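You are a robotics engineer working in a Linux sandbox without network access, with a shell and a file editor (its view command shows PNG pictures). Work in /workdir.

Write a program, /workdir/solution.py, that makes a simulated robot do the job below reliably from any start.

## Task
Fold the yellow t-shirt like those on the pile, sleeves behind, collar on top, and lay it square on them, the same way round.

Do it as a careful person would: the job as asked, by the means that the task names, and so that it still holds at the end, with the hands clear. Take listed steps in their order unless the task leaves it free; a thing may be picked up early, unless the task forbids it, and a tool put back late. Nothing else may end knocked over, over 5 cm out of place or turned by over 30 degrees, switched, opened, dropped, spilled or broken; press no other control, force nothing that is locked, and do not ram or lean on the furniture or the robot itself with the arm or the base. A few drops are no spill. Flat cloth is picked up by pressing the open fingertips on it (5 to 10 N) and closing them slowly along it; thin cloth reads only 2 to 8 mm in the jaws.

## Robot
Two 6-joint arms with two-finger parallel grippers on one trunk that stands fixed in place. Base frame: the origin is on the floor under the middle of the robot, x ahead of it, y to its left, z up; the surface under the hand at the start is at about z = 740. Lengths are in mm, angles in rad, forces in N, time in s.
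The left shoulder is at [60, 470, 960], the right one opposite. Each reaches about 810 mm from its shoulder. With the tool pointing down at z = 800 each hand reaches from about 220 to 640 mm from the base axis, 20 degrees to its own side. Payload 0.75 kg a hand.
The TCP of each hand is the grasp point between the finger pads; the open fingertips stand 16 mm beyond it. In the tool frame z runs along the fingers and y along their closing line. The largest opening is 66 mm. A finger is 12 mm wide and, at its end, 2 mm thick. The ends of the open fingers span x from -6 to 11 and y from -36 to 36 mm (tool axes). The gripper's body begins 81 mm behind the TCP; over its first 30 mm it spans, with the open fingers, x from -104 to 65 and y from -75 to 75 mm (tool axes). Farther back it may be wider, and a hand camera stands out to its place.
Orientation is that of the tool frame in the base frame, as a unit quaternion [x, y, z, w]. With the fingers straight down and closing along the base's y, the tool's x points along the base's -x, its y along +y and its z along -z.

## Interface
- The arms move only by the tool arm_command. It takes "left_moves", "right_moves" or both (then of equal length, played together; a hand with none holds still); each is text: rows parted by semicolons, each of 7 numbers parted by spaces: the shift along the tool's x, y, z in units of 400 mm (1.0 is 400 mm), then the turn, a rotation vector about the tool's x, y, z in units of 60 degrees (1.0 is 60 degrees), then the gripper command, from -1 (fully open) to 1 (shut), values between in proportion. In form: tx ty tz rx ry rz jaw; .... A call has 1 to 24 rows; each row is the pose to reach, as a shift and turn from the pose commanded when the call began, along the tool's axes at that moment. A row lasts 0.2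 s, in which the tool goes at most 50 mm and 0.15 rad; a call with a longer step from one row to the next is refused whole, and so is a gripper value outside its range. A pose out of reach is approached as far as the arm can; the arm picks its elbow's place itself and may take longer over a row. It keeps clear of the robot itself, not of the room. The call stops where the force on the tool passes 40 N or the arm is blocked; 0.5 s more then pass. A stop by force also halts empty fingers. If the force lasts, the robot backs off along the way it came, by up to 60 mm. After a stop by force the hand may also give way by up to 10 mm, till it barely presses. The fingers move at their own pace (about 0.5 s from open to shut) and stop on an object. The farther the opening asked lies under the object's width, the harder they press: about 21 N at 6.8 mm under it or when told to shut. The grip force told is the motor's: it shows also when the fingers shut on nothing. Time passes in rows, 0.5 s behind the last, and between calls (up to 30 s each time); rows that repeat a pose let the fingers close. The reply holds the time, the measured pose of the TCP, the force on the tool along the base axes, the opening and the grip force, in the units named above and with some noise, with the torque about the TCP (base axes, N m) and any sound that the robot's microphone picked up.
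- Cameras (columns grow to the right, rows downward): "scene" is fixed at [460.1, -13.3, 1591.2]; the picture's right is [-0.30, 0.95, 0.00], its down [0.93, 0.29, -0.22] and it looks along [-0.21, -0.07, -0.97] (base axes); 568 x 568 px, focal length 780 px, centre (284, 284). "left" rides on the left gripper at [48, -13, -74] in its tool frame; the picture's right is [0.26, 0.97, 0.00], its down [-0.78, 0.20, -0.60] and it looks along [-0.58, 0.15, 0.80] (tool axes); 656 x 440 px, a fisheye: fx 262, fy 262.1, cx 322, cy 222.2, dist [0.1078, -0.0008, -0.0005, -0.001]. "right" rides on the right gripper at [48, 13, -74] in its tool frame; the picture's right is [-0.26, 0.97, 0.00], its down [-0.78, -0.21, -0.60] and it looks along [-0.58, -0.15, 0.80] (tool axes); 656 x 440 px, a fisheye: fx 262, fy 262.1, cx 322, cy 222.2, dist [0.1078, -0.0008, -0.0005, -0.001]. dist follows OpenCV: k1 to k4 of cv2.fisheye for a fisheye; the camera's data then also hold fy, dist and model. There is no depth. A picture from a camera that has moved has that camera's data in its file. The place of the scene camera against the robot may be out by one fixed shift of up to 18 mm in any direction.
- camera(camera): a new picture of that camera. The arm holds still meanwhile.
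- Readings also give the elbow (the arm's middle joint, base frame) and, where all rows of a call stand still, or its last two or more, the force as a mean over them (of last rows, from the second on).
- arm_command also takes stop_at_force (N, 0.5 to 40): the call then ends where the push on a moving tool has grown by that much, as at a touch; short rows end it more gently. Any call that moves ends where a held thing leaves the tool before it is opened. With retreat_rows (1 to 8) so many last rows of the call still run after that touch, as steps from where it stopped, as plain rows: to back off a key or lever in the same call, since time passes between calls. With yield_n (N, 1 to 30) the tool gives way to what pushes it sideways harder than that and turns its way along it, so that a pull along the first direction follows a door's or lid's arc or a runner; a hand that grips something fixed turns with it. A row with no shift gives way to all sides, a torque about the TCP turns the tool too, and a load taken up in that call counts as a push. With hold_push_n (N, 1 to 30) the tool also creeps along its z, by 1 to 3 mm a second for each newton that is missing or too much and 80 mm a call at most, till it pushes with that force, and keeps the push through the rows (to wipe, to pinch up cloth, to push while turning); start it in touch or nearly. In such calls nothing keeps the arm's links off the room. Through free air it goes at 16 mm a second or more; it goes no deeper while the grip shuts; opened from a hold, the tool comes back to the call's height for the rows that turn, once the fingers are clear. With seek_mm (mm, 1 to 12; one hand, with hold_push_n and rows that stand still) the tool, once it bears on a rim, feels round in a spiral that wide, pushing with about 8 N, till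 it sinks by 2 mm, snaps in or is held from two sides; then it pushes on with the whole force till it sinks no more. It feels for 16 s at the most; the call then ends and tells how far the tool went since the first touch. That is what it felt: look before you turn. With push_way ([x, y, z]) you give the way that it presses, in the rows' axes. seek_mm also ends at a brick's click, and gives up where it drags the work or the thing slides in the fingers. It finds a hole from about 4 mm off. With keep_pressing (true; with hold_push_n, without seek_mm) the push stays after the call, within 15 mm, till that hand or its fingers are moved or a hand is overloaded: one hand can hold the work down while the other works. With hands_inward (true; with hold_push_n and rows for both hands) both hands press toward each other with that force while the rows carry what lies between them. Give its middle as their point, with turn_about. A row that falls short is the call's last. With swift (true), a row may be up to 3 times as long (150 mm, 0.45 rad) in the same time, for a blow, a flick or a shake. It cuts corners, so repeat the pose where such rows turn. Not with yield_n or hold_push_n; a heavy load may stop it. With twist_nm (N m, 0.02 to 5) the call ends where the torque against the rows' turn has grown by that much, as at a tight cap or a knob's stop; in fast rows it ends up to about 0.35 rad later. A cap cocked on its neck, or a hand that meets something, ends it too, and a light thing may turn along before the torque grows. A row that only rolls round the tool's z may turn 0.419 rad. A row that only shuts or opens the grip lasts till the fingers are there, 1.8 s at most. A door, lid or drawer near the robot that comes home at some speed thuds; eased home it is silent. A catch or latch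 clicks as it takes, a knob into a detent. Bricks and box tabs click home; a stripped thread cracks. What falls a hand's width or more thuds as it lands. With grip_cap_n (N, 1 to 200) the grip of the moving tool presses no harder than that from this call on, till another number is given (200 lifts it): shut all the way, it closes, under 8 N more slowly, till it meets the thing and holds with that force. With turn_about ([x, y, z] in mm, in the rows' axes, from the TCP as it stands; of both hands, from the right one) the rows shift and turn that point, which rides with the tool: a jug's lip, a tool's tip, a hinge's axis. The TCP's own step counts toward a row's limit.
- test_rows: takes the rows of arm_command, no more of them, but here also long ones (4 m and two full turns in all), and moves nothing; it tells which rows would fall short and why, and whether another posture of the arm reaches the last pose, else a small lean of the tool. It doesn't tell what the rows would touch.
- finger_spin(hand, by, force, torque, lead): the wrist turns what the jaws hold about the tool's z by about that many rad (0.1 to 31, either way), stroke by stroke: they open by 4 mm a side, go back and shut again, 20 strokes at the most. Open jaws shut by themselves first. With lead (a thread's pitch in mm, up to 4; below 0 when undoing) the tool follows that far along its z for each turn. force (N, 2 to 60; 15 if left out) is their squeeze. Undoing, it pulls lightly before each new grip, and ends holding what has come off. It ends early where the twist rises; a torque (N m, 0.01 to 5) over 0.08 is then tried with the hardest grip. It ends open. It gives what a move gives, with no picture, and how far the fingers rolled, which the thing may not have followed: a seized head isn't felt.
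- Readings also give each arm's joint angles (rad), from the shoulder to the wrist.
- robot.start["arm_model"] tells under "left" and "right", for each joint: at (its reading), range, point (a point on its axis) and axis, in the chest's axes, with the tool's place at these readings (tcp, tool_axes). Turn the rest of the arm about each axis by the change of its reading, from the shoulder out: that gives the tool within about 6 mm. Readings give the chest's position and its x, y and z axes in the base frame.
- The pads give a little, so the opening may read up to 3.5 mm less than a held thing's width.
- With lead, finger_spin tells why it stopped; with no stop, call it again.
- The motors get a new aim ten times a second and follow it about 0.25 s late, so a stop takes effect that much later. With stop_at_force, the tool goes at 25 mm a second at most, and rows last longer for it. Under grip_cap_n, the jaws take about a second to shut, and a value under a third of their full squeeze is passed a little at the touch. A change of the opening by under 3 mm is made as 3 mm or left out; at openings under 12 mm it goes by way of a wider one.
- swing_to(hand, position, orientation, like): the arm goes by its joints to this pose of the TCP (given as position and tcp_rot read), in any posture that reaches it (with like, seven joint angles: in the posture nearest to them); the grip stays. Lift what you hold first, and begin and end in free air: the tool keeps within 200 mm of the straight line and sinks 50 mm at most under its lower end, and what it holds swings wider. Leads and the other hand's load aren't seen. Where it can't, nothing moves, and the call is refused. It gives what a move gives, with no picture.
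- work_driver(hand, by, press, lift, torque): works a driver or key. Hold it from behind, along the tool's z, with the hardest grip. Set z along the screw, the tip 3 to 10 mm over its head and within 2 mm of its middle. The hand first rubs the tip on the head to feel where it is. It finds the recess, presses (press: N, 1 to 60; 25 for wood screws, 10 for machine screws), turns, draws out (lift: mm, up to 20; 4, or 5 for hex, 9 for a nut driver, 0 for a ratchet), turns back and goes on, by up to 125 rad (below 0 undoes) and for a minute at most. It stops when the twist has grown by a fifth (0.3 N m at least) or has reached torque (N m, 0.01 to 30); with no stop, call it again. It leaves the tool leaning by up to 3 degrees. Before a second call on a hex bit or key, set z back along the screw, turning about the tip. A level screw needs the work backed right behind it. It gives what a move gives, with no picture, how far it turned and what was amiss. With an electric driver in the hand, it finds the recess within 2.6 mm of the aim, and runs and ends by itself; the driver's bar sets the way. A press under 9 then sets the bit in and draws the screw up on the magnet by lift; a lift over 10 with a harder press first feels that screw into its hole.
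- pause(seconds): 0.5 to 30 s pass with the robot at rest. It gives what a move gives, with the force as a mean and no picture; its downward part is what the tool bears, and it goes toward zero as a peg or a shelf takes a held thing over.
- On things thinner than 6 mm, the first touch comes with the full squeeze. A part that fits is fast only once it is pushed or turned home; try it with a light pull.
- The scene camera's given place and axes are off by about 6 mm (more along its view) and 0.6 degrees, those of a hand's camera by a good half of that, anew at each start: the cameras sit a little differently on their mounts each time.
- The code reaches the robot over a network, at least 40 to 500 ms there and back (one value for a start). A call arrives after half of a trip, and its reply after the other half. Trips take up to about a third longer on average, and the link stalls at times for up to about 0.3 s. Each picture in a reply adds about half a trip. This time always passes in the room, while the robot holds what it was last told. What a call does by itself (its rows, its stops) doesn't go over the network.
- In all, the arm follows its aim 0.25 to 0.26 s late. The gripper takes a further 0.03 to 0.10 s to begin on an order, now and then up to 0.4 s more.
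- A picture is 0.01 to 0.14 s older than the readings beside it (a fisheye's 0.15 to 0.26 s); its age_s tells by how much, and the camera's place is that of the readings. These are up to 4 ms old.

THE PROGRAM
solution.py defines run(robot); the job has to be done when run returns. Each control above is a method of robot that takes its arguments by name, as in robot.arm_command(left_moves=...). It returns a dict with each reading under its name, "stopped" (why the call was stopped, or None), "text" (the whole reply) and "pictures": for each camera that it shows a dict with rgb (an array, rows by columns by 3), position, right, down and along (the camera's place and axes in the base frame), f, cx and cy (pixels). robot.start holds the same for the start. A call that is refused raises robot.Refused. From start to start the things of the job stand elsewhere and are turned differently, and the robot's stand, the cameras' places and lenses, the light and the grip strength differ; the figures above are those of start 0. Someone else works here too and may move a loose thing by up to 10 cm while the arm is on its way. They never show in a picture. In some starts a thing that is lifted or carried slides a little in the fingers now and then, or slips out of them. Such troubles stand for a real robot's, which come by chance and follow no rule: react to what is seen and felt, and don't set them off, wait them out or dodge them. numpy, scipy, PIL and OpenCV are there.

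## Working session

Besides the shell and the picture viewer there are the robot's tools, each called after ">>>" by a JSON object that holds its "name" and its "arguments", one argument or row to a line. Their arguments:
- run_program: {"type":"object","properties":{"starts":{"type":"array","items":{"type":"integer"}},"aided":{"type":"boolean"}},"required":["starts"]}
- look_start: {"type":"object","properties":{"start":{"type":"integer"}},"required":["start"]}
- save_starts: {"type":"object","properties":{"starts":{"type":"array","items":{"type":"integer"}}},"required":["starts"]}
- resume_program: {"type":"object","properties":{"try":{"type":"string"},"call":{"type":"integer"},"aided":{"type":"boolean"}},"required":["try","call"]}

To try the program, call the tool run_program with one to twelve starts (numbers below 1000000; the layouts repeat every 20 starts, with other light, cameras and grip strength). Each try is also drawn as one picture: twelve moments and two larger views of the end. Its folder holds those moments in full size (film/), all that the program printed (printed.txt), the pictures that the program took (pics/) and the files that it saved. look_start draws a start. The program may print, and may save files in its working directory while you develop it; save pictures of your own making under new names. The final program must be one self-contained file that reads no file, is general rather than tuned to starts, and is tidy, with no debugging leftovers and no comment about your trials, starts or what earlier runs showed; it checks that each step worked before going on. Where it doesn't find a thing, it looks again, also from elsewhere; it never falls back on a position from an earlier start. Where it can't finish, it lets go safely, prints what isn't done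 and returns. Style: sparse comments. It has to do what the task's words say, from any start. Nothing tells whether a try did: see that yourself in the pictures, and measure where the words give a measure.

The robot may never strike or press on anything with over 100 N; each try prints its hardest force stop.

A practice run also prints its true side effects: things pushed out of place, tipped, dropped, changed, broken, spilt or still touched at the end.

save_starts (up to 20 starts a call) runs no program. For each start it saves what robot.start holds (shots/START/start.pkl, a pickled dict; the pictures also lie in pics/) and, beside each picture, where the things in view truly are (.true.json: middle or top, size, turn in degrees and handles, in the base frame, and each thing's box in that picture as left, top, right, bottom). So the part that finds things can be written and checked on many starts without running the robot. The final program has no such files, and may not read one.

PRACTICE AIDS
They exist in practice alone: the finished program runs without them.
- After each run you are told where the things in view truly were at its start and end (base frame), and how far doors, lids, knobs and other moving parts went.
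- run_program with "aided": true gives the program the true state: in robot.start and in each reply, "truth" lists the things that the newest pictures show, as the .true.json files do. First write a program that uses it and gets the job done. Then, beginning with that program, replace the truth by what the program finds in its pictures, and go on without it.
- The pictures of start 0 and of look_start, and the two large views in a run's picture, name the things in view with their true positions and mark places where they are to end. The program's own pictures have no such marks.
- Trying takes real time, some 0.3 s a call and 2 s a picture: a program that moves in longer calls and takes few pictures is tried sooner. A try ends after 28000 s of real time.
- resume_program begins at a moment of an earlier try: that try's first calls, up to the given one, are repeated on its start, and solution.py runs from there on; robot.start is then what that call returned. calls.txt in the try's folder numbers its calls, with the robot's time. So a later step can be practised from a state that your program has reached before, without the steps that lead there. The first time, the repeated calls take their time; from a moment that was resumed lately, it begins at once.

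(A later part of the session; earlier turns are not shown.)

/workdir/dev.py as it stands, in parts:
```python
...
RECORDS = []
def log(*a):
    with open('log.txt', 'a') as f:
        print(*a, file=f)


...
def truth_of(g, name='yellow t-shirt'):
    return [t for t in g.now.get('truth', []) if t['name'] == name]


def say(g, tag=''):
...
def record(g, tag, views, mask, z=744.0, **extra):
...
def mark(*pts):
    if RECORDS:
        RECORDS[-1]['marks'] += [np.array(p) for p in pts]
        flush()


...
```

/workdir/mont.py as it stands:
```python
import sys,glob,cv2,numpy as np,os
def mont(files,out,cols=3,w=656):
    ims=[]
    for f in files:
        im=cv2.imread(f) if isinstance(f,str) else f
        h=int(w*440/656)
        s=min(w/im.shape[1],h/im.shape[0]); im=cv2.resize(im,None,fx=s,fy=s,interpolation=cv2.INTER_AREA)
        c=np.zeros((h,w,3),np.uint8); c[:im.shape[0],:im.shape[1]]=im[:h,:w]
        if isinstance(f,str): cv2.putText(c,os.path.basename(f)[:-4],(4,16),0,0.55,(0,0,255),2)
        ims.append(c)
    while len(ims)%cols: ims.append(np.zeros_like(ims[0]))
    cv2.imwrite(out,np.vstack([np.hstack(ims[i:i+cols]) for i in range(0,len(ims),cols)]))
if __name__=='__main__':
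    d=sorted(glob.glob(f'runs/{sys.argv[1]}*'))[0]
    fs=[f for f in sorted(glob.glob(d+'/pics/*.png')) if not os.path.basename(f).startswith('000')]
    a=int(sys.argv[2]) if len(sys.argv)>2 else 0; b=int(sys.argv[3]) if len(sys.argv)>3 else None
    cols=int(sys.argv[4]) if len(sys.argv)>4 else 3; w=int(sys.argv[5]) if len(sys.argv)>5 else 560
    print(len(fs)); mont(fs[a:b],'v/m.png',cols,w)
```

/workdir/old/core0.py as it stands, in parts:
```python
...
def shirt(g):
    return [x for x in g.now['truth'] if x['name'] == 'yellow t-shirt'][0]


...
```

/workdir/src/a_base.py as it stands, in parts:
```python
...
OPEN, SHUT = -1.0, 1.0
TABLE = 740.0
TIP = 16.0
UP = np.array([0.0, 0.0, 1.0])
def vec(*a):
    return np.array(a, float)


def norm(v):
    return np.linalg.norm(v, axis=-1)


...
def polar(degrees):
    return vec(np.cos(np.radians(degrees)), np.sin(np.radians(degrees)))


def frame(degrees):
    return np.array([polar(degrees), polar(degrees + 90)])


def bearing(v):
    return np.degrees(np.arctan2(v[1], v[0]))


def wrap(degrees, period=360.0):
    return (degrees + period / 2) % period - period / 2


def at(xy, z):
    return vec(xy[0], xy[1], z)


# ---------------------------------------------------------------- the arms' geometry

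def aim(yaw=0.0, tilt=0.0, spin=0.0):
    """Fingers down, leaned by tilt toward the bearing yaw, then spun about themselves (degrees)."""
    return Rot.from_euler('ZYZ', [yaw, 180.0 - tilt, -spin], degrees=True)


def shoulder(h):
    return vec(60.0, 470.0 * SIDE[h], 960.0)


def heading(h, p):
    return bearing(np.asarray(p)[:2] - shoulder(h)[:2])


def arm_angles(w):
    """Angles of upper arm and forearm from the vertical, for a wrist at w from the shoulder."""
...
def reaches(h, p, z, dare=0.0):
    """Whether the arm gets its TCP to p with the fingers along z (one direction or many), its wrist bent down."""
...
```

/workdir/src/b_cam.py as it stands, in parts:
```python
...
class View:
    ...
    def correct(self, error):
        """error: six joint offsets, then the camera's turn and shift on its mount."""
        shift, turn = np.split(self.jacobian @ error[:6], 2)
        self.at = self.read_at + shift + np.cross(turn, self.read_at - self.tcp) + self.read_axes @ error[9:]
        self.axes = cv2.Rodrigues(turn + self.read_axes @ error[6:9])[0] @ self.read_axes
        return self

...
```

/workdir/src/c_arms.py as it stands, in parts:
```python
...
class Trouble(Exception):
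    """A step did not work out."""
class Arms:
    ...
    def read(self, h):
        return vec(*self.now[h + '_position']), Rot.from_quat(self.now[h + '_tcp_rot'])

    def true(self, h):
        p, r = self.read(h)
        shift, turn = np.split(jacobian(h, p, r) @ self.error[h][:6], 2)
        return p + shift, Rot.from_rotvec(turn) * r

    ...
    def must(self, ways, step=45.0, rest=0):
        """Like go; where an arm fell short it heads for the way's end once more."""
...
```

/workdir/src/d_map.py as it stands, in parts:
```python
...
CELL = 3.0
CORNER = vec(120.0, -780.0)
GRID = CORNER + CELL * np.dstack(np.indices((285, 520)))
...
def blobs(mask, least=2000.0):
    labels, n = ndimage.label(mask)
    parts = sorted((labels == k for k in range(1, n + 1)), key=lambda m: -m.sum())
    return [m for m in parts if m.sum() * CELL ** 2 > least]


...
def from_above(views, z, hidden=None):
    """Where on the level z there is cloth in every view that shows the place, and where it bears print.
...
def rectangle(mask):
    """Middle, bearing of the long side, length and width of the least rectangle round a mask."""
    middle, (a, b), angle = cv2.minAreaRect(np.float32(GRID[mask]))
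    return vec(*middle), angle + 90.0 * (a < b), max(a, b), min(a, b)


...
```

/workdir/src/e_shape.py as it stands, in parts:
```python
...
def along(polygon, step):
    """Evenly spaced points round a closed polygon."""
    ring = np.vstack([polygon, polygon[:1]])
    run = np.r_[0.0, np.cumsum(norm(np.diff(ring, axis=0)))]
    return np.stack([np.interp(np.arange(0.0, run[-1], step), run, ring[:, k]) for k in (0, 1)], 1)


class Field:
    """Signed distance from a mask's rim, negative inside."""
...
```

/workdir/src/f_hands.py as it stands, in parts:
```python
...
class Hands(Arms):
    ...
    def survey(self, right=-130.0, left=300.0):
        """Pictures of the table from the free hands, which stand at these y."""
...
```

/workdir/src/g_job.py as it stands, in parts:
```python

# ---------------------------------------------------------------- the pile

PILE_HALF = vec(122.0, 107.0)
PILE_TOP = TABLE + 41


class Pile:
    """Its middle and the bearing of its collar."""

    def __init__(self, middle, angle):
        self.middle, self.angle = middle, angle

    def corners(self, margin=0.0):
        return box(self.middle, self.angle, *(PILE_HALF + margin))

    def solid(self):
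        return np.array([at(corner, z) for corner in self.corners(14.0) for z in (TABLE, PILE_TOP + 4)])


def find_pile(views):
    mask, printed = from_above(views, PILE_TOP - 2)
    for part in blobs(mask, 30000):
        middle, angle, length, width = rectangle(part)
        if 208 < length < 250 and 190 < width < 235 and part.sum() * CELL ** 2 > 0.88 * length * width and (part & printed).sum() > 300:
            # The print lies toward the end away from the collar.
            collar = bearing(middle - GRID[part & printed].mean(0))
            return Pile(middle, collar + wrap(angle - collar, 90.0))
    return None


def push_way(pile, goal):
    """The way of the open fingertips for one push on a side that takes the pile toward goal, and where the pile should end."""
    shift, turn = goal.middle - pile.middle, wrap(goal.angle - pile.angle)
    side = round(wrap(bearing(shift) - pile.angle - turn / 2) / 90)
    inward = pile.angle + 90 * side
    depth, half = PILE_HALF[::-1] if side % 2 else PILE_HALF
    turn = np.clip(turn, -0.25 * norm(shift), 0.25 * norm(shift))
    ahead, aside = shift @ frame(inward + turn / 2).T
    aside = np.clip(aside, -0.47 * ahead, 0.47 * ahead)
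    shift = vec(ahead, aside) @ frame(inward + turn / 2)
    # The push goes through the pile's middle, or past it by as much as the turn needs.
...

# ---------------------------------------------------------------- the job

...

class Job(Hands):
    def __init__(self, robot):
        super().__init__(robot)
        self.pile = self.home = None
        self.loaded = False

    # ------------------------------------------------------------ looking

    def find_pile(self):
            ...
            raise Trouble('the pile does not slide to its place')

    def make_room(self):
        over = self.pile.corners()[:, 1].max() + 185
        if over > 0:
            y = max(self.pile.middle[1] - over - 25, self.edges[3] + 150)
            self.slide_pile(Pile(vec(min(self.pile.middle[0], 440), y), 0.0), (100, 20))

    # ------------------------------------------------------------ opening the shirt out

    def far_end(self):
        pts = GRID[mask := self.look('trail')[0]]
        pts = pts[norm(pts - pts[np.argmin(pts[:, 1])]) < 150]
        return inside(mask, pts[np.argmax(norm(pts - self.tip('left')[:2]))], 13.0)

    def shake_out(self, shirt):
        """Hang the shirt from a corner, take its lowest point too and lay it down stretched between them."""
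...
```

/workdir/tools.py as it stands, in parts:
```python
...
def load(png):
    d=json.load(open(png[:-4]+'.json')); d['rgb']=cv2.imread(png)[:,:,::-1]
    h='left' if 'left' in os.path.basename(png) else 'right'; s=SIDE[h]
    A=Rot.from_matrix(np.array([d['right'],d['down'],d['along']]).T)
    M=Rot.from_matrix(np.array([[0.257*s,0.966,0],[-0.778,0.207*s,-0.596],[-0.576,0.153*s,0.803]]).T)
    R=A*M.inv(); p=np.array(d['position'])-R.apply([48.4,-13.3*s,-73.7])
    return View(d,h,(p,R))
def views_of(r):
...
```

```bash
cd /workdir && cat stages.py; python stages.py 026 0,1,5,17 2>&1 | tail -3; cat src/b_cam.py
```

```text
import sys
from tools import *
import recs
from ends import top,rect_on
run=sys.argv[1]; want=sys.argv[2].split(',') if len(sys.argv)>2 else None
rows=[]
for d in sorted(glob.glob(f'runs/{run}_*'),key=lambda d:int(d.split('start')[-1])):
    n=d.split('start')[-1]
    if want and n not in want: continue
    R=recs.load(d); tags=[r['tag'] for r in R]
    if 'strip' not in tags: continue
    k=max(i for i,t in enumerate(tags) if t=='strip')
    ims=[recs.draw(R[i],n,1.45,X=(190,770),Y=(-210,440)) for i in (k-2,k-1,k)]
    drap=[float(l[1:].split()[0]) for l in open(d+'/log.txt') if '] draped' in l]
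    last=np.zeros((280,280,3),np.uint8)
    if drap:
        i=min(i for i,r in enumerate(R) if r['clock']>drap[-1]); j=max([i for i in range(i) if tags[i]=='pile'] or [i])
        q=R[j]['marks'][0]; last=rect_on(top(R[i],q.mean(0),bearing(q[0]-q[3]),797))
    h=ims[0].shape[0]; rows.append(np.hstack(ims+[cv2.resize(last,(h,h))]))
cv2.imwrite('v/m.png',np.vstack(rows))


# ---------------------------------------------------------------- cameras

class View:
    """A hand camera's picture with its pose; pixels to rays and back."""

    def __init__(self, pic, hand, tool):
        self.rgb, self.hand = np.ascontiguousarray(pic['rgb']), hand
        self.read_at = np.array(pic['position'], float)
        self.read_axes = Rot.from_matrix(np.array([pic['right'], pic['down'], pic['along']], float).T).as_matrix()
        self.at, self.axes = self.read_at, self.read_axes
        self.f, self.c, self.dist = vec(pic['f'], pic['fy']), vec(pic['cx'], pic['cy']), pic['dist']
        self.tcp, self.jacobian = tool[0], jacobian(hand, *tool)
        self.cloth = yellow(self.rgb)
        self.clear = clear_of_fingers(self)
        red = cv2.GaussianBlur(self.rgb[..., 0], (0, 0), 1.0)
        dark = ndimage.binary_opening((red < 0.3 * np.percentile(red[self.clear], 85)) & ~self.cloth, iterations=2)
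        self.shown = np.uint8(self.clear & ~ndimage.binary_dilation(dark, iterations=3))

    def correct(self, error):
        """error: six joint offsets, then the camera's turn and shift on its mount."""
        shift, turn = np.split(self.jacobian @ error[:6], 2)
        self.at = self.read_at + shift + np.cross(turn, self.read_at - self.tcp) + self.read_axes @ error[9:]
        self.axes = cv2.Rodrigues(turn + self.read_axes @ error[6:9])[0] @ self.read_axes
        return self

    def _bend(self, t):
        return t * np.polyval([*self.dist[::-1], 1.0], t * t)

    def pixel(self, pts):
        v = (np.asarray(pts, float) - self.at) @ self.axes
        r = norm(v[..., :2])[..., None] + 1e-9
        return v[..., :2] / r * self._bend(np.minimum(np.arctan2(r, v[..., 2:]), 1.6)) * self.f + self.c

    def own_ray(self, px):
        u = (np.asarray(px, float) - self.c) / self.f
        r, grid = norm(u)[..., None] + 1e-9, np.linspace(0, 1.6, 400)
        t = np.interp(r, self._bend(grid), grid)
        return np.concatenate([u / r * np.sin(t), np.cos(t)], -1)

    def on_level(self, px, z):
        d = self.own_ray(px) @ self.axes.T
        return (self.at + d * (z - self.at[2]) / np.minimum(d[..., 2:], -1e-3))[..., :2]


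def yellow(rgb):
    """Cloth pixels: far less blue than red and green."""
    c = cv2.GaussianBlur(rgb, (0, 0), 0.7).astype(np.float32)
    return (c[..., 2] < 0.62 * c[..., 1] - 3) & (c[..., 0] > 0.97 * c[..., 1]) & (c[..., 0] > 30)


def clear_of_fingers(view):
    """The part of the picture that the shut fingers and the lens's rim leave free."""
    rows, cols = np.indices(view.rgb.shape[:2])
    across = (cols - view.c[0]) * SIDE[view.hand]
    highest = np.where(across < 0, 150 - 0.2 * across, 150 + 0.5 * across)
    lowest = np.where(across < 0, 185 - 0.4 * across, 175 + 0.75 * across)
    red = cv2.GaussianBlur(view.rgb[..., 0], (0, 0), 1.0)
    dark = (red < 0.33 * np.percentile(red[:150, 150:-150], 85)) & (rows > highest) & ~view.cloth
    hidden = np.maximum.accumulate(ndimage.binary_opening(dark, iterations=2) | (rows > lowest), 0)
    return ~ndimage.binary_dilation(hidden, iterations=5) & (np.hypot(cols - view.c[0], rows - view.c[1]) < 312)


def sample(img, px):
    return ndimage.map_coordinates(img, np.moveaxis(px[..., ::-1], -1, 0), order=1, mode='nearest')


def table_edges(view):
    """Pixels on the near, far, left and right edge of the table top, by side (0 to 3)."""
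    free = view.clear & ~ndimage.binary_dilation(view.cloth, iterations=6)
    lg = np.log(cv2.GaussianBlur(view.rgb.astype(np.float32), (0, 0), 1.1) + 10.0)
    spot = view.on_level(np.dstack(np.indices(free.shape)[::-1])[::4, ::4], TABLE)
    middle = free[::4, ::4] & (np.abs(spot[..., 0] - 500) < 250) & (np.abs(spot[..., 1]) < 400)
    if middle.sum() < 30:
        return {}
    grey = lg @ np.float32([0.75, 0.25, 0.0])
    gx, gy = cv2.Sobel(grey, -1, 1, 0) / 8, cv2.Sobel(grey, -1, 0, 1) / 8
    r, c = np.nonzero((cv2.Canny(np.int16(gx * 4000), np.int16(gy * 4000), 60, 100, L2gradient=True) > 0) & free)
    px, d = np.stack([c, r], 1).astype(float), np.stack([gx[r, c], gy[r, c]], 1)
    d /= norm(d)[:, None]
    a, b, e = (sample(np.exp(grey), px + (k + 0.7) * d) - sample(np.exp(grey), px + (k - 0.7) * d) for k in (-1, 0, 1))
    px += d * np.clip((a - e) / np.minimum(2 * (a - 2 * b + e), -1e-6), -1.5, 1.5)[:, None]
    tone = np.stack([sample(lg[..., k], px + 4 * d) for k in range(3)], 1) - np.median(lg[::4, ::4][middle], 0)
    keep = (tone.mean(1) > -0.7) & (np.abs(tone[:, 0] - tone[:, 1]) < 0.06) & (np.abs(tone[:, 0] - tone[:, 2]) < 0.13)
    px, d = px[keep], d[keep]
    p = view.on_level(px, TABLE)
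    run = view.on_level(px + d[:, ::-1] * (1, -1), TABLE) - p
    run /= norm(run)[:, None] + 1e-9
    inward = view.on_level(px + d, TABLE) - p
    inward -= run * (inward * run).sum(1, keepdims=True)
    found = {}
    for side, (lo, hi) in enumerate([(110, 330), (700, 1100), (280, 850), (-950, -400)]):
        axis, sign = side // 2, (1, -1, -1, 1)[side]
        ok = ((inward[:, axis] * sign > 0) & (np.abs(run[:, axis]) < 0.35) & (p[:, axis] > lo) & (p[:, axis] < hi)
              & (np.abs(p[:, 1 - axis] - (520, 0)[1 - axis]) < (450, 900)[1 - axis]))
        if ok.sum() < 35:
            continue
        rays = view.own_ray(px[ok]) @ view.axes.T
        i, j = np.random.default_rng(0).integers(len(rays), size=(2, 300))
        n = np.cross(rays[i], rays[j])
        n /= norm(n)[:, None] + 1e-9
        hits = (np.abs(n @ rays.T) < 0.004) & ((np.abs(n[:, 1 - axis]) < 0.15) & (i != j))[:, None]
        best = hits[np.argmax(hits.sum(1))]
        if best.sum() >= 35:
            found[side] = px[ok][best]
    return found


def calibrate(views):
    """Fit both arms' errors so that the table's edges are the same straight lines in all views.

    Returns the errors by hand and the places of the near, far, left and right edge.
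    """
    lines = []
    for v in views:
        for side, px in table_edges(v).items():
            px = px[np.argsort(px[:, np.argmax(px.std(0))])]
            rays = v.own_ray(px)
            n = np.linalg.svd(rays, full_matrices=False)[2][2]
            rays = rays[[len(px) // 8, -len(px) // 8]]
            lines.append((v, side, rays - np.outer(rays @ n, n), np.median(v.on_level(px, TABLE)[:, side // 2]), px))
    edges = [np.median([l[3] for l in lines if l[1] == side] or [usual]) for side, usual in enumerate((250, 800, 400, -500))]
    spread = np.tile(np.r_[np.radians([0.7, 0.7, 0.7, 2.0, 2.0, 2.5]), np.full(3, np.radians(0.25)), np.full(3, 2.5)], 2)

    def misses(x):
        error = dict(zip(HANDS, np.split(x[4:] * spread, 2)))
        for v in views:
            v.correct(error[v.hand])
        axes = [at(polar(x[0]), 0.0), at(polar(x[0] + 90), 0.0)]
        return np.array([rays @ v.axes.T @ unit(np.cross(axes[side // 2] * (edges[side] + 10 * x[side]) + TABLE * UP - v.at, axes[1 - side // 2]))
                         for v, side, rays, *_ in lines if side > 0]).ravel()

    def cost(x, scale):
        m = misses(x) / scale
        return np.r_[np.sign(m) * np.sqrt(np.log1p(m * m)) * 1.5, x[4:], x[0] / 3, x[1:4] / 20]

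    x = np.zeros(28)
    for scale in (0.03, 0.008, 0.003, 0.0018):
        x = optimize.least_squares(cost, x, args=(scale,), max_nfev=15).x
    miss = np.abs(misses(x))
    near = [np.median(v.on_level(px, TABLE)[:, 0]) for v, side, _, _, px in lines if side == 0]
    edges = vec(np.median(near or [edges[0]]), *(edges[1:] + 10 * x[1:4]))
    return dict(zip(HANDS, np.split(x[4:] * spread, 2))), edges, miss
```

```bash
cd /workdir && cp -r src old/src026 && grep -l "PILE MOVED" runs/026_*/log.txt; python - <<'E'
import re
s=open('src/a_base.py').read()
s=s.replace("    return vec(np.cos(np.radians(degrees)), np.sin(np.radians(degrees)))","    return np.stack([np.cos(np.radians(degrees)), np.sin(np.radians(degrees))], -1)")
s=s.replace('''def at(xy, z):
    return vec(xy[0], xy[1], z)
''','''def at(xy, z):
    return vec(xy[0], xy[1], z)


def over(value, limit):
    return np.maximum(value - limit, 0.0)


class Pose:
    """A place on the table and a bearing, or an array of them."""

    def __init__(self, middle, angle):
        self.middle, self.angle = middle, angle

    def place(self, ahead, aside):
        return self.middle + np.asarray(ahead)[..., None] * polar(self.angle) + np.asarray(aside)[..., None] * polar(self.angle + 90)

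    def own(self, pts):
        return (pts - self.middle) @ frame(self.angle).T
''')
open('src/a_base.py','w').write(s)

s=open('src/d_map.py').read()
s=re.sub(r"def box\(middle.*?\n\n\n","",s,flags=re.S,count=1)
open('src/d_map.py','w').write(s)

open('src/g_pile.py','w').write('''

# ---------------------------------------------------------------- the pile

PILE_HALF = vec(122.0, 107.0)
PILE_TOP = TABLE + 41
SQUARE = vec((1, 1), (1, -1), (-1, -1), (-1, 1))


class Pile(Pose):
    """Its middle and the bearing of its collar. Its sides are numbered by the quarter turns from that to their inward normal."""

    def corners(self, margin=0.0):
        return np.array([self.place(*corner) for corner in SQUARE * (PILE_HALF + margin)])

    def solid(self):
        return np.array([at(corner, z) for corner in self.corners(14.0) for z in (TABLE, PILE_TOP + 4)])

    def beside(self, side, offset, gap):
        return Pose(self.middle, self.angle + 90 * side).place(-PILE_HALF[side % 2] - gap, offset)

    def pushed(self, side, offset, slant, length):
        """Where a push on a side leaves the pile; it turns by how far the push passes its middle."""
        turn = -np.degrees((offset + PILE_HALF[side % 2] * slant) * length / 88.0 ** 2)
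        chord = length * np.sinc(turn / 360)
        return Pile(Pose(self.middle, self.angle + 90 * side + turn / 2).place(chord, chord * slant), self.angle + turn)


def find_pile(views):
    mask, printed = from_above(views, PILE_TOP - 2)
    for part in blobs(mask, 30000):
        middle, angle, length, width = rectangle(part)
        if 208 < length < 250 and 190 < width < 235 and part.sum() * CELL ** 2 > 0.88 * length * width and (part & printed).sum() > 300:
            # The print lies toward the end away from the collar.
            collar = bearing(middle - GRID[part & printed].mean(0))
            return fit_pile(mask, Pile(middle, collar + wrap(angle - collar, 90.0)))[0]
    return None


def fit_pile(mask, guess):
    """The pile near guess whose edges follow the mask's rim best, and the share of them that does."""
    field, edge = Field(mask, CORNER, CELL), along(SQUARE * (PILE_HALF - (7, 3)), 8.0)
    edge = edge[(np.abs(edge) < PILE_HALF - 30).any(1)]

    def misses(x):
        return field(x[:2] + edge @ frame(x[2]))

    fits = [optimize.least_squares(misses, vec(*guess.place(*shift), guess.angle + turn), loss='cauchy', f_scale=5.0, x_scale=(2, 2, 1))
            for shift in (vec(0, 0), *(30 * SQUARE)) for turn in (-15, 0, 15)]
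    best = min(fits, key=lambda fit: fit.cost)
    return Pile(best.x[:2], guess.angle + wrap(best.x[2] - guess.angle, 90.0)), (np.abs(best.fun) < 12).mean()


def plan_push(pile, wrong, edges, shirt):
    """The first of the one or two pushes after which the pile lies least wrong. shirt: the distance from the shirt."""
    rng, n = np.random.default_rng(0), 60000
    cost, pushes = np.zeros(n), []
    for used in (1, np.arange(n) % 2):
        side, offset, slant, length = rng.integers(4, size=n), rng.uniform(-55, 55, n), rng.uniform(-0.35, 0.35, n), used * rng.uniform(3, 20, n) ** 2
        pushes.append((side, offset, slant, length))
        cost += used * (14 + 0.03 * length + 20 * slant ** 2 + 0.3 * over(np.abs(offset + 115 * slant), 50))
        for share in (0.0, 0.33, 0.67, 1.0):
            lies = pile.pushed(side, offset, slant, share * length)
            tips = lies.beside(side, offset, 6 if 0 < share < 1 else 40)
            arm = tips - shoulder('right')[:2]
            reach = 595 + 50 * (arm * polar(lies.angle + 90 * side)).sum(-1) / norm(arm)
            cost += 3 * used * (over(norm(arm), reach) + over(210, norm(arm)) + over(225, tips[:, 0]) + over(45, shirt(tips)))
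            if share:
                cost += 3 * (over(edges[0] + 125, lies.middle[:, 0]) + over(edges[3] + 125, lies.middle[:, 1]))
                cost += sum(over(20, shirt(lies.place(*p))) for p in along(SQUARE * PILE_HALF, 57.25))
        pile = lies
    best = np.argmin(cost + wrong(pile))
    log('   plan', [np.round([v[best] for v in p], 2).tolist() for p in pushes], round(cost[best]), round(wrong(pile)[best]))  #dev
    return [values[best] for values in pushes[0]]


def push_way(pile, side, offset, slant, length):
    """The way of the right hand's open fingertips for a push."""
    steps = [(0, 45, 150), (0, 38, 16), *((share, 6, 16) for share in np.linspace(0, 1, 7)), (1, 32, 20), (1, 50, 150)]
    lies = [pile.pushed(side, offset, slant, share * length) for share, _, _ in steps]
    points = [(at(lie.beside(side, offset, gap), TABLE + up), lie.angle + 90 * side) for lie, (_, gap, up) in zip(lies, steps)]
    back = abs(wrap(points[5][1] - heading('right', points[5][0]))) > 90
    for lean in (20, 14, 8, 2, -4):
        way = [(p, aim(angle + 180, -lean) if back else aim(angle, lean), OPEN) for p, angle in points]
        if all(reaches('right', p - r.apply(TIP * UP), r.apply(UP)) and p[0] - 230 * r.apply(UP)[0] > 212 for p, r, _ in way[1:-1]):
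            break
    return way


class Table(Hands):
    """Keeps track of the pile, and slides it."""

    def __init__(self, robot):
        super().__init__(robot)
        self.pile = self.home = None
        self.loaded = False

    def find_pile(self):
        for y in (-300, -130, -480, 0):
            self.pile = self.home = find_pile(self.survey(y))
            if self.pile:
                log('pile', self.pile.middle.round(), round(self.pile.angle))  #dev
                return
        raise Trouble('the pile is not to be seen')

    def see_pile(self, expected):
        """Measure the pile from above it (with the shirt on it, the outline of both); returns the pictures."""
        for y in (min(expected.middle[1] - 30, -130), expected.middle[1] + 100):
            views = self.survey(y)
            mask, _ = from_above(views, PILE_TOP + (14 if self.loaded else -2))
            pile, fit = fit_pile(mask, expected)
            record(self, 'pile', views, mask, PILE_TOP + 14 * self.loaded)  #dev
            mark(pile.corners())  #dev
            say(self, f'pile {pile.middle.round()} {pile.angle:.0f} fit {fit:.2f} expected {expected.middle.round()} {expected.angle:.0f}')  #dev
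            say_pile(self)  #dev
            if fit > 0.5:
                self.pile = pile
                return views
        raise Trouble('the pile is not to be seen')

    def slide_pile(self, wrong, shirt=None):
        """Push the pile until wrong(pile), in mm, is small, keeping clear of the mask shirt."""
        gap = (lambda pts: 999.0) if shirt is None else Field(shirt, CORNER, CELL)
        for _ in range(7):
            if wrong(self.pile) < 14:
                return
            push = plan_push(self.pile, wrong, self.edges, gap)
            way = push_way(self.pile, *push)
            self.must({'right': way[:2]}, step=49)
            self.must({'right': way[2:]}, step=28)
            self.see_pile(self.pile.pushed(*push))
        if wrong(self.pile) > 28:
            raise Trouble('the pile does not slide to its place')

    def return_pile(self):
        self.slide_pile(lambda pile: over(norm(pile.middle - self.home.middle), 4) + 1.5 * over(np.abs(wrap(pile.angle - self.home.angle)), 4))
''')

s=open('src/g_job.py').read()
s=s[s.index('# ---------------------------------------------------------------- the job'):]
a=s.index('class Job(Hands)'); b=s.index('    # ------------------------------------------------------------ opening the shirt out')
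s=s[:a]+'''def in_the_way(pile):
    return over(pile.corners()[..., 1].max(0), -200) + 0.1 * np.abs(pile.angle + 30)


def out_of_reach(pile):
    """How far the pile lies from where both hands get to its right side."""
    corner = pile.place(-98, -80)
    return over(norm(corner - shoulder('left')[:2]), 670) + over(270, corner[..., 0]) + 2 * over(np.abs(pile.angle + 55), 25)


class Job(Table):
    def look(self, tag='', z=TABLE + 4):
        """The shirt's outline on the level z, and its print."""
        for right, left in ((-130, 300), (-350, 450), (-30, 200)):
            views = self.survey(right, left)
            mask, printed = from_above(views, z, self.pile.solid())
            parts = blobs(mask, 5000)
            if parts:
                record(self, tag, views, parts[0], z)  #dev
                say(self, f'look {len(RECORDS) - 1} {tag} area {parts[0].sum() * 9e-3:.0f}')  #dev
                return parts[0], printed & parts[0]
        raise Trouble('the shirt is not to be seen')

'''+s[b:]
import os
os.remove('src/g_job.py')
open('src/h_job.py','w').write('\n\n'+s)
s=open('dev.py').read()
s+='''

def say_pile(g):
    log('      true pile', [(np.round(t.get('middle', t.get('top'))).tolist(), round(t['turn_deg'] + 90, 1)) for t in truth_of(g, 'folded yellow t-shirt')])
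'''
open('dev.py','w').write(s)
E
python -c "
import json;d=json.load(open('/workdir/shots/17/pics/000_right.true.json'));print(d['things'])" | cut -c1-900; grep -n "box(" src/*.py tools.py ends.py; cat tools.py
```

```text
[{'name': 'yellow t-shirt', 'centre': [498.0, -98.0, 775.0], 'corners': [[420.0, 3.0, 744.0], [436.0, -182.0, 746.0], [572.0, -194.0, 747.0], [564.0, -32.0, 750.0]], 'top_z': 867.0, 'own_corners': [[424.0, -66.0, 742.0], [502.0, -76.0, 741.0], [479.0, -197.0, 741.0], [467.0, -9.0, 743.0]], 'lies_open': 0.17, 'neck': [566.0, -180.0, 742.0], 'box': [340, 98, 482, 237]}, {'name': 'folded yellow t-shirt', 'centre': [395.0, -525.0, 771.0], 'size': [215.0, 244.0, 21.0], 'yaw': -110.0, 'tilt': 0, 'foot_top_z': [761.0, 781.0], 'box': [66, 78, 206, 224]}, {'name': 'folded yellow t-shirt', 'centre': [405.0, -523.0, 750.0], 'size': [215.0, 244.0, 21.0], 'yaw': -112.0, 'tilt': 0, 'foot_top_z': [738.0, 762.0], 'box': [123, 84, 212, 202]}]
import json,glob,cv2,numpy as np,pickle,os,sys
np.set_printoptions(linewidth=200,suppress=True,legacy='1.25')
def log(*a): pass
for _f in sorted(glob.glob('/workdir/src/[a-y]_*.py')): exec(compile(open(_f).read(),_f,'exec'))
from mont import mont
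def ortho(v,z=741,x=(100,900),y=(-800,700),s=2.0,grid=True):
    X,Y=np.meshgrid(np.arange(x[1],x[0],-s),np.arange(y[1],y[0],-s),indexing='ij')
    px=v.pixel(np.stack([X,Y,np.full_like(X,z)],-1)).astype(np.float32)
    im=cv2.remap(v.rgb,px[...,0],px[...,1],cv2.INTER_LINEAR)[:,:,::-1].copy()
    if grid:
        for a in range(int(np.ceil(x[0]/100))*100,int(x[1]),100):
            for b in range(int(np.ceil(y[0]/100))*100,int(y[1]),100):
                cv2.circle(im,(int((y[1]-b)/s),int((x[1]-a)/s)),2 if b==0 or a==400 else 1,(0,0,255),-1)
    return im
def load(png):
    d=json.load(open(png[:-4]+'.json')); d['rgb']=cv2.imread(png)[:,:,::-1]
    h='left' if 'left' in os.path.basename(png) else 'right'; s=SIDE[h]
    A=Rot.from_matrix(np.array([d['right'],d['down'],d['along']]).T)
    M=Rot.from_matrix(np.array([[0.257*s,0.966,0],[-0.778,0.207*s,-0.596],[-0.576,0.153*s,0.803]]).T)
    R=A*M.inv(); p=np.array(d['position'])-R.apply([48.4,-13.3*s,-73.7])
    return View(d,h,(p,R))
def views_of(r):
    out=[]
    for d in r['views']:
        v=View.__new__(View); v.__dict__.update(d)
        v.cloth=yellow(v.rgb); v.clear=clear_of_fingers(v)
        red=cv2.GaussianBlur(v.rgb[...,0],(0,0),1.0)
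        dark=ndimage.binary_opening((red<0.3*np.percentile(red[v.clear],85))&~v.cloth,iterations=2)
        v.shown=np.uint8(v.clear&~ndimage.binary_dilation(dark,iterations=3)); out.append(v)
    return out
```

```bash
cd /workdir && sed -i "s/np.round(t.get('middle', t.get('top'))).tolist(), round(t\['turn_deg'\] + 90, 1)/t['centre'][:2], round(wrap(t['yaw'] + 90), 1)/" dev.py && cat > t5.py <<'E'
from tools import *
import recs,time
E_=[]
for d in sorted(glob.glob('runs/026_*')):
    R=recs.load(d); tags=[r['tag'] for r in R]
    drap=[float(l[1:].split()[0]) for l in open(d+'/log.txt') if '] draped' in l]
    for i,r in enumerate(R):
        if (r['tag']=='pile' or i==0) and (not drap or r['clock']<drap[0]):
            T=sorted([t for t in r['truth'] if t['name'].startswith('folded')],key=lambda t:-t['centre'][2])
            if not T: continue
            t=T[0]; true=Pile(vec(*t['centre'][:2]),t['yaw']+90)
            V=views_of(r); out=[]
            for z in (PILE_TOP-2,PILE_TOP-10):
                mask,_=from_above(V,z); t0=time.time()
                p,fit=fit_pile(mask,Pile(true.middle+(20,-25),true.angle+8))
                out+=[*(p.middle-true.middle),p.angle-true.angle,fit]
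            E_.append(out); print(d[-7:],r['tag'],true.middle,round(true.angle),np.round(out,1),(vec(*T[-1]['centre'][:2])-true.middle),T[-1]['yaw']-t['yaw'],round(time.time()-t0,1))
print(np.mean(E_,0).round(1),np.std(E_,0).round(1))
E
python t5.py
```

```text
nan nan
numpy/_core/fromnumeric.py:3860: RuntimeWarning: Mean of empty slice.
  return _methods._mean(a, axis=axis, dtype=dtype,
numpy/_core/_methods.py:144: RuntimeWarning: invalid value encountered in scalar divide
  ret = ret.dtype.type(ret / rcount)
numpy/_core/_methods.py:222: RuntimeWarning: Degrees of freedom <= 0 for slice
  ret = _var(a, axis=axis, dtype=dtype, out=out, ddof=ddof,
numpy/_core/_methods.py:180: RuntimeWarning: invalid value encountered in divide
  arrmean = um.true_divide(arrmean, div, out=arrmean,
numpy/_core/_methods.py:214: RuntimeWarning: invalid value encountered in scalar divide
  ret = ret.dtype.type(ret / rcount)
```

```bash
cd /workdir && python - <<'E'
import recs,glob
for d in sorted(glob.glob('runs/026_*'))[:4]:
    R=recs.load(d); print(d,[(r['tag'],[t['name'][:6] for t in r['truth']]) for r in R][-5:])
E
ls shots; ls shots/17/pics; ls runs/026_start17 | head -30; head -c 600 runs/026_start17/printed.txt
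```

```text
runs/026_start0 [('trail', ['yellow']), ('open', ['yellow']), ('trail', ['yellow']), ('trail', ['yellow']), ('open', ['yellow'])]
runs/026_start1 [('trail', ['yellow']), ('open', ['yellow']), ('trail', ['yellow']), ('trail', ['yellow']), ('open', ['yellow'])]
runs/026_start10 [('s3', ['yellow']), ('strip', ['yellow']), ('pile', ['yellow']), ('pile', ['yellow']), ('pile', ['yellow'])]
runs/026_start12 [('s3', ['yellow']), ('strip', ['yellow']), ('pile', ['yellow']), ('pile', ['yellow']), ('pile', ['yellow'])]
0
1
10
11
12
13
14
15
16
17
18
19
2
3
4
5
6
7
8
9
000_left.json
000_left.png
000_left.true.json
000_right.json
000_right.png
000_right.true.json
000_scene.json
000_scene.png
000_scene.true.json
calls.txt
film
film.png
log.txt
pics
printed.txt
rec000.pkl
rec001.pkl
rec002.pkl
rec003.pkl
rec004.pkl
rec005.pkl
rec006.pkl
rec007.pkl
rec008.pkl
rec009.pkl
rec010.pkl
rec011.pkl
rec012.pkl
solution.py
```

```bash
cd /workdir && cat > t5.py <<'E'
from tools import *
import recs,time
E_=[]
for d in sorted(glob.glob('runs/026_*')):
    n=d.split('start')[-1]; R=recs.load(d); err=R[0]['error']
    T=[]
    for c in ('right','scene','left'):
        T=T or [t for t in json.load(open(f'shots/{n}/pics/000_{c}.true.json'))['things'] if t['name'].startswith('folded')]
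    if not T: continue
    T=sorted(T,key=lambda t:-t['centre'][2]); t=T[0]; true=Pile(vec(*t['centre'][:2]),t['yaw']+90)
    fs=[f for f in sorted(glob.glob(d+'/pics/*.png')) if 'scene' not in f and not os.path.basename(f).startswith('000')][20:24]
    V=[load(f) for f in fs]; V=[v.correct(err[v.hand]) for v in V]; out=[]
    for z in (PILE_TOP-2,PILE_TOP-10):
        mask,_=from_above(V,z); t0=time.time()
        p,fit=fit_pile(mask,Pile(true.middle+(20,-25),true.angle+8))
        out+=[*(p.middle-true.middle),p.angle-true.angle,fit]
    E_.append(out); print(d[-7:],len(T),t['centre'],round(true.angle),np.round(out,1),(vec(*T[-1]['centre'][:2])-true.middle),T[-1]['yaw']-t['yaw'],round(time.time()-t0,1))
print(np.mean(E_,0).round(1),np.std(E_,0).round(1))
E
python t5.py
```

```text
_start1 2 [398.0, -517.0, 771.0] -18 [-9.   3.8  0.5  1.  -5.9  0.4 -0.2  1. ] [9. 1.] -3.0 0.2
start10 2 [469.0, -354.0, 771.0] 19 [-1.6  2.8  0.9  1.   2.3  1.9 -0.2  1. ] [ 9. 13.] -3.0 0.2
start12 2 [476.0, -235.0, 771.0] 7 [-3.6  1.   5.1  0.9 -1.   1.1  0.6  1. ] [12. 10.] -3.0 0.2
start13 2 [425.0, -195.0, 771.0] 8 [2.1 5.4 9.4 0.7 4.7 3.2 3.  1. ] [12. 11.] -3.0 0.1
start17 2 [395.0, -525.0, 771.0] -20 [-0.2  7.6  0.8  1.   2.4  4.4 -0.   1. ] [10.  2.] -2.0 0.2
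start18 2 [420.0, -462.0, 771.0] -25 [-18.7  -4.1   1.1   1.  -14.8  -6.8  -0.4   1. ] [10.  5.] -3.0 0.2
_start3 2 [399.0, -302.0, 771.0] -14 [-8.6 -4.   3.3  0.9 -5.2 -4.   0.2  1. ] [10. -2.] -3.0 0.2
_start4 2 [466.0, -347.0, 771.0] -4 [-2.6  5.4  3.7  0.9 -0.1  4.8  2.4  1. ] [9. 0.] -2.0 0.2
_start5 2 [479.0, -408.0, 771.0] -9 [-5.   3.9  2.   0.9 -1.4  2.9  0.   1. ] [10. -4.] -3.0 0.2
_start7 2 [391.0, -498.0, 771.0] 9 [2.2 8.  0.9 1.  5.5 5.  0.7 1. ] [11. 12.] -3.0 0.2
_start8 1 [498.0, -317.0, 771.0] -6 [-9.   0.1  6.1  0.8 -5.6 -2.3  0.5  1. ] [0. 0.] 0.0 0.2
[-4.9  2.7  3.1  0.9 -1.7  1.   0.6  1. ] [5.9 3.9 2.7 0.1 5.6 3.7 1.1 0. ]
```

```bash
cd /workdir && cat >> t5.py <<'E'
E
sed -i 's/^    E_.append(out)/    f=Field(mask,CORNER,CELL); out=[np.median(f(p.place(*np.array(q).T))) for q in ([(122,u) for u in range(-70,71,10)],[(-122,u) for u in range(-70,71,10)],[(u,107) for u in range(-80,81,10)],[(u,-107) for u in range(-80,81,10)])]\n    E_.append(out)/' t5.py && python t5.py | cut -c1-90
```

```text
_start1 2 [398.0, -517.0, 771.0] -18 [9.1 8.4 2.3 2. ] [9. 1.] -3.0 0.2
start10 2 [469.0, -354.0, 771.0] 19 [9.1 9.3 2.9 2.3] [ 9. 13.] -3.0 0.2
start12 2 [476.0, -235.0, 771.0] 7 [9.9 9.9 4.4 4.9] [12. 10.] -3.0 0.2
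start13 2 [425.0, -195.0, 771.0] 8 [13.  10.   5.3  6.7] [12. 11.] -3.0 0.2
start17 2 [395.0, -525.0, 771.0] -20 [7.5 8.1 2.2 1.4] [10.  2.] -2.0 0.2
start18 2 [420.0, -462.0, 771.0] -25 [9.1 9.4 4.  3.3] [10.  5.] -3.0 0.3
_start3 2 [399.0, -302.0, 771.0] -14 [9.4 8.7 4.2 4.6] [10. -2.] -3.0 0.2
_start4 2 [466.0, -347.0, 771.0] -4 [13.1  9.9  3.5  3.7] [9. 0.] -2.0 0.2
_start5 2 [479.0, -408.0, 771.0] -9 [11.3 10.6  3.5  3.1] [10. -4.] -3.0 0.2
_start7 2 [391.0, -498.0, 771.0] 9 [8.6 8.7 1.6 0.1] [11. 12.] -3.0 0.2
_start8 1 [498.0, -317.0, 771.0] -6 [10.6  9.7  5.   5.2] [0. 0.] 0.0 0.2
[10.1  9.3  3.5  3.4] [1.7 0.7 1.1 1.8]
```

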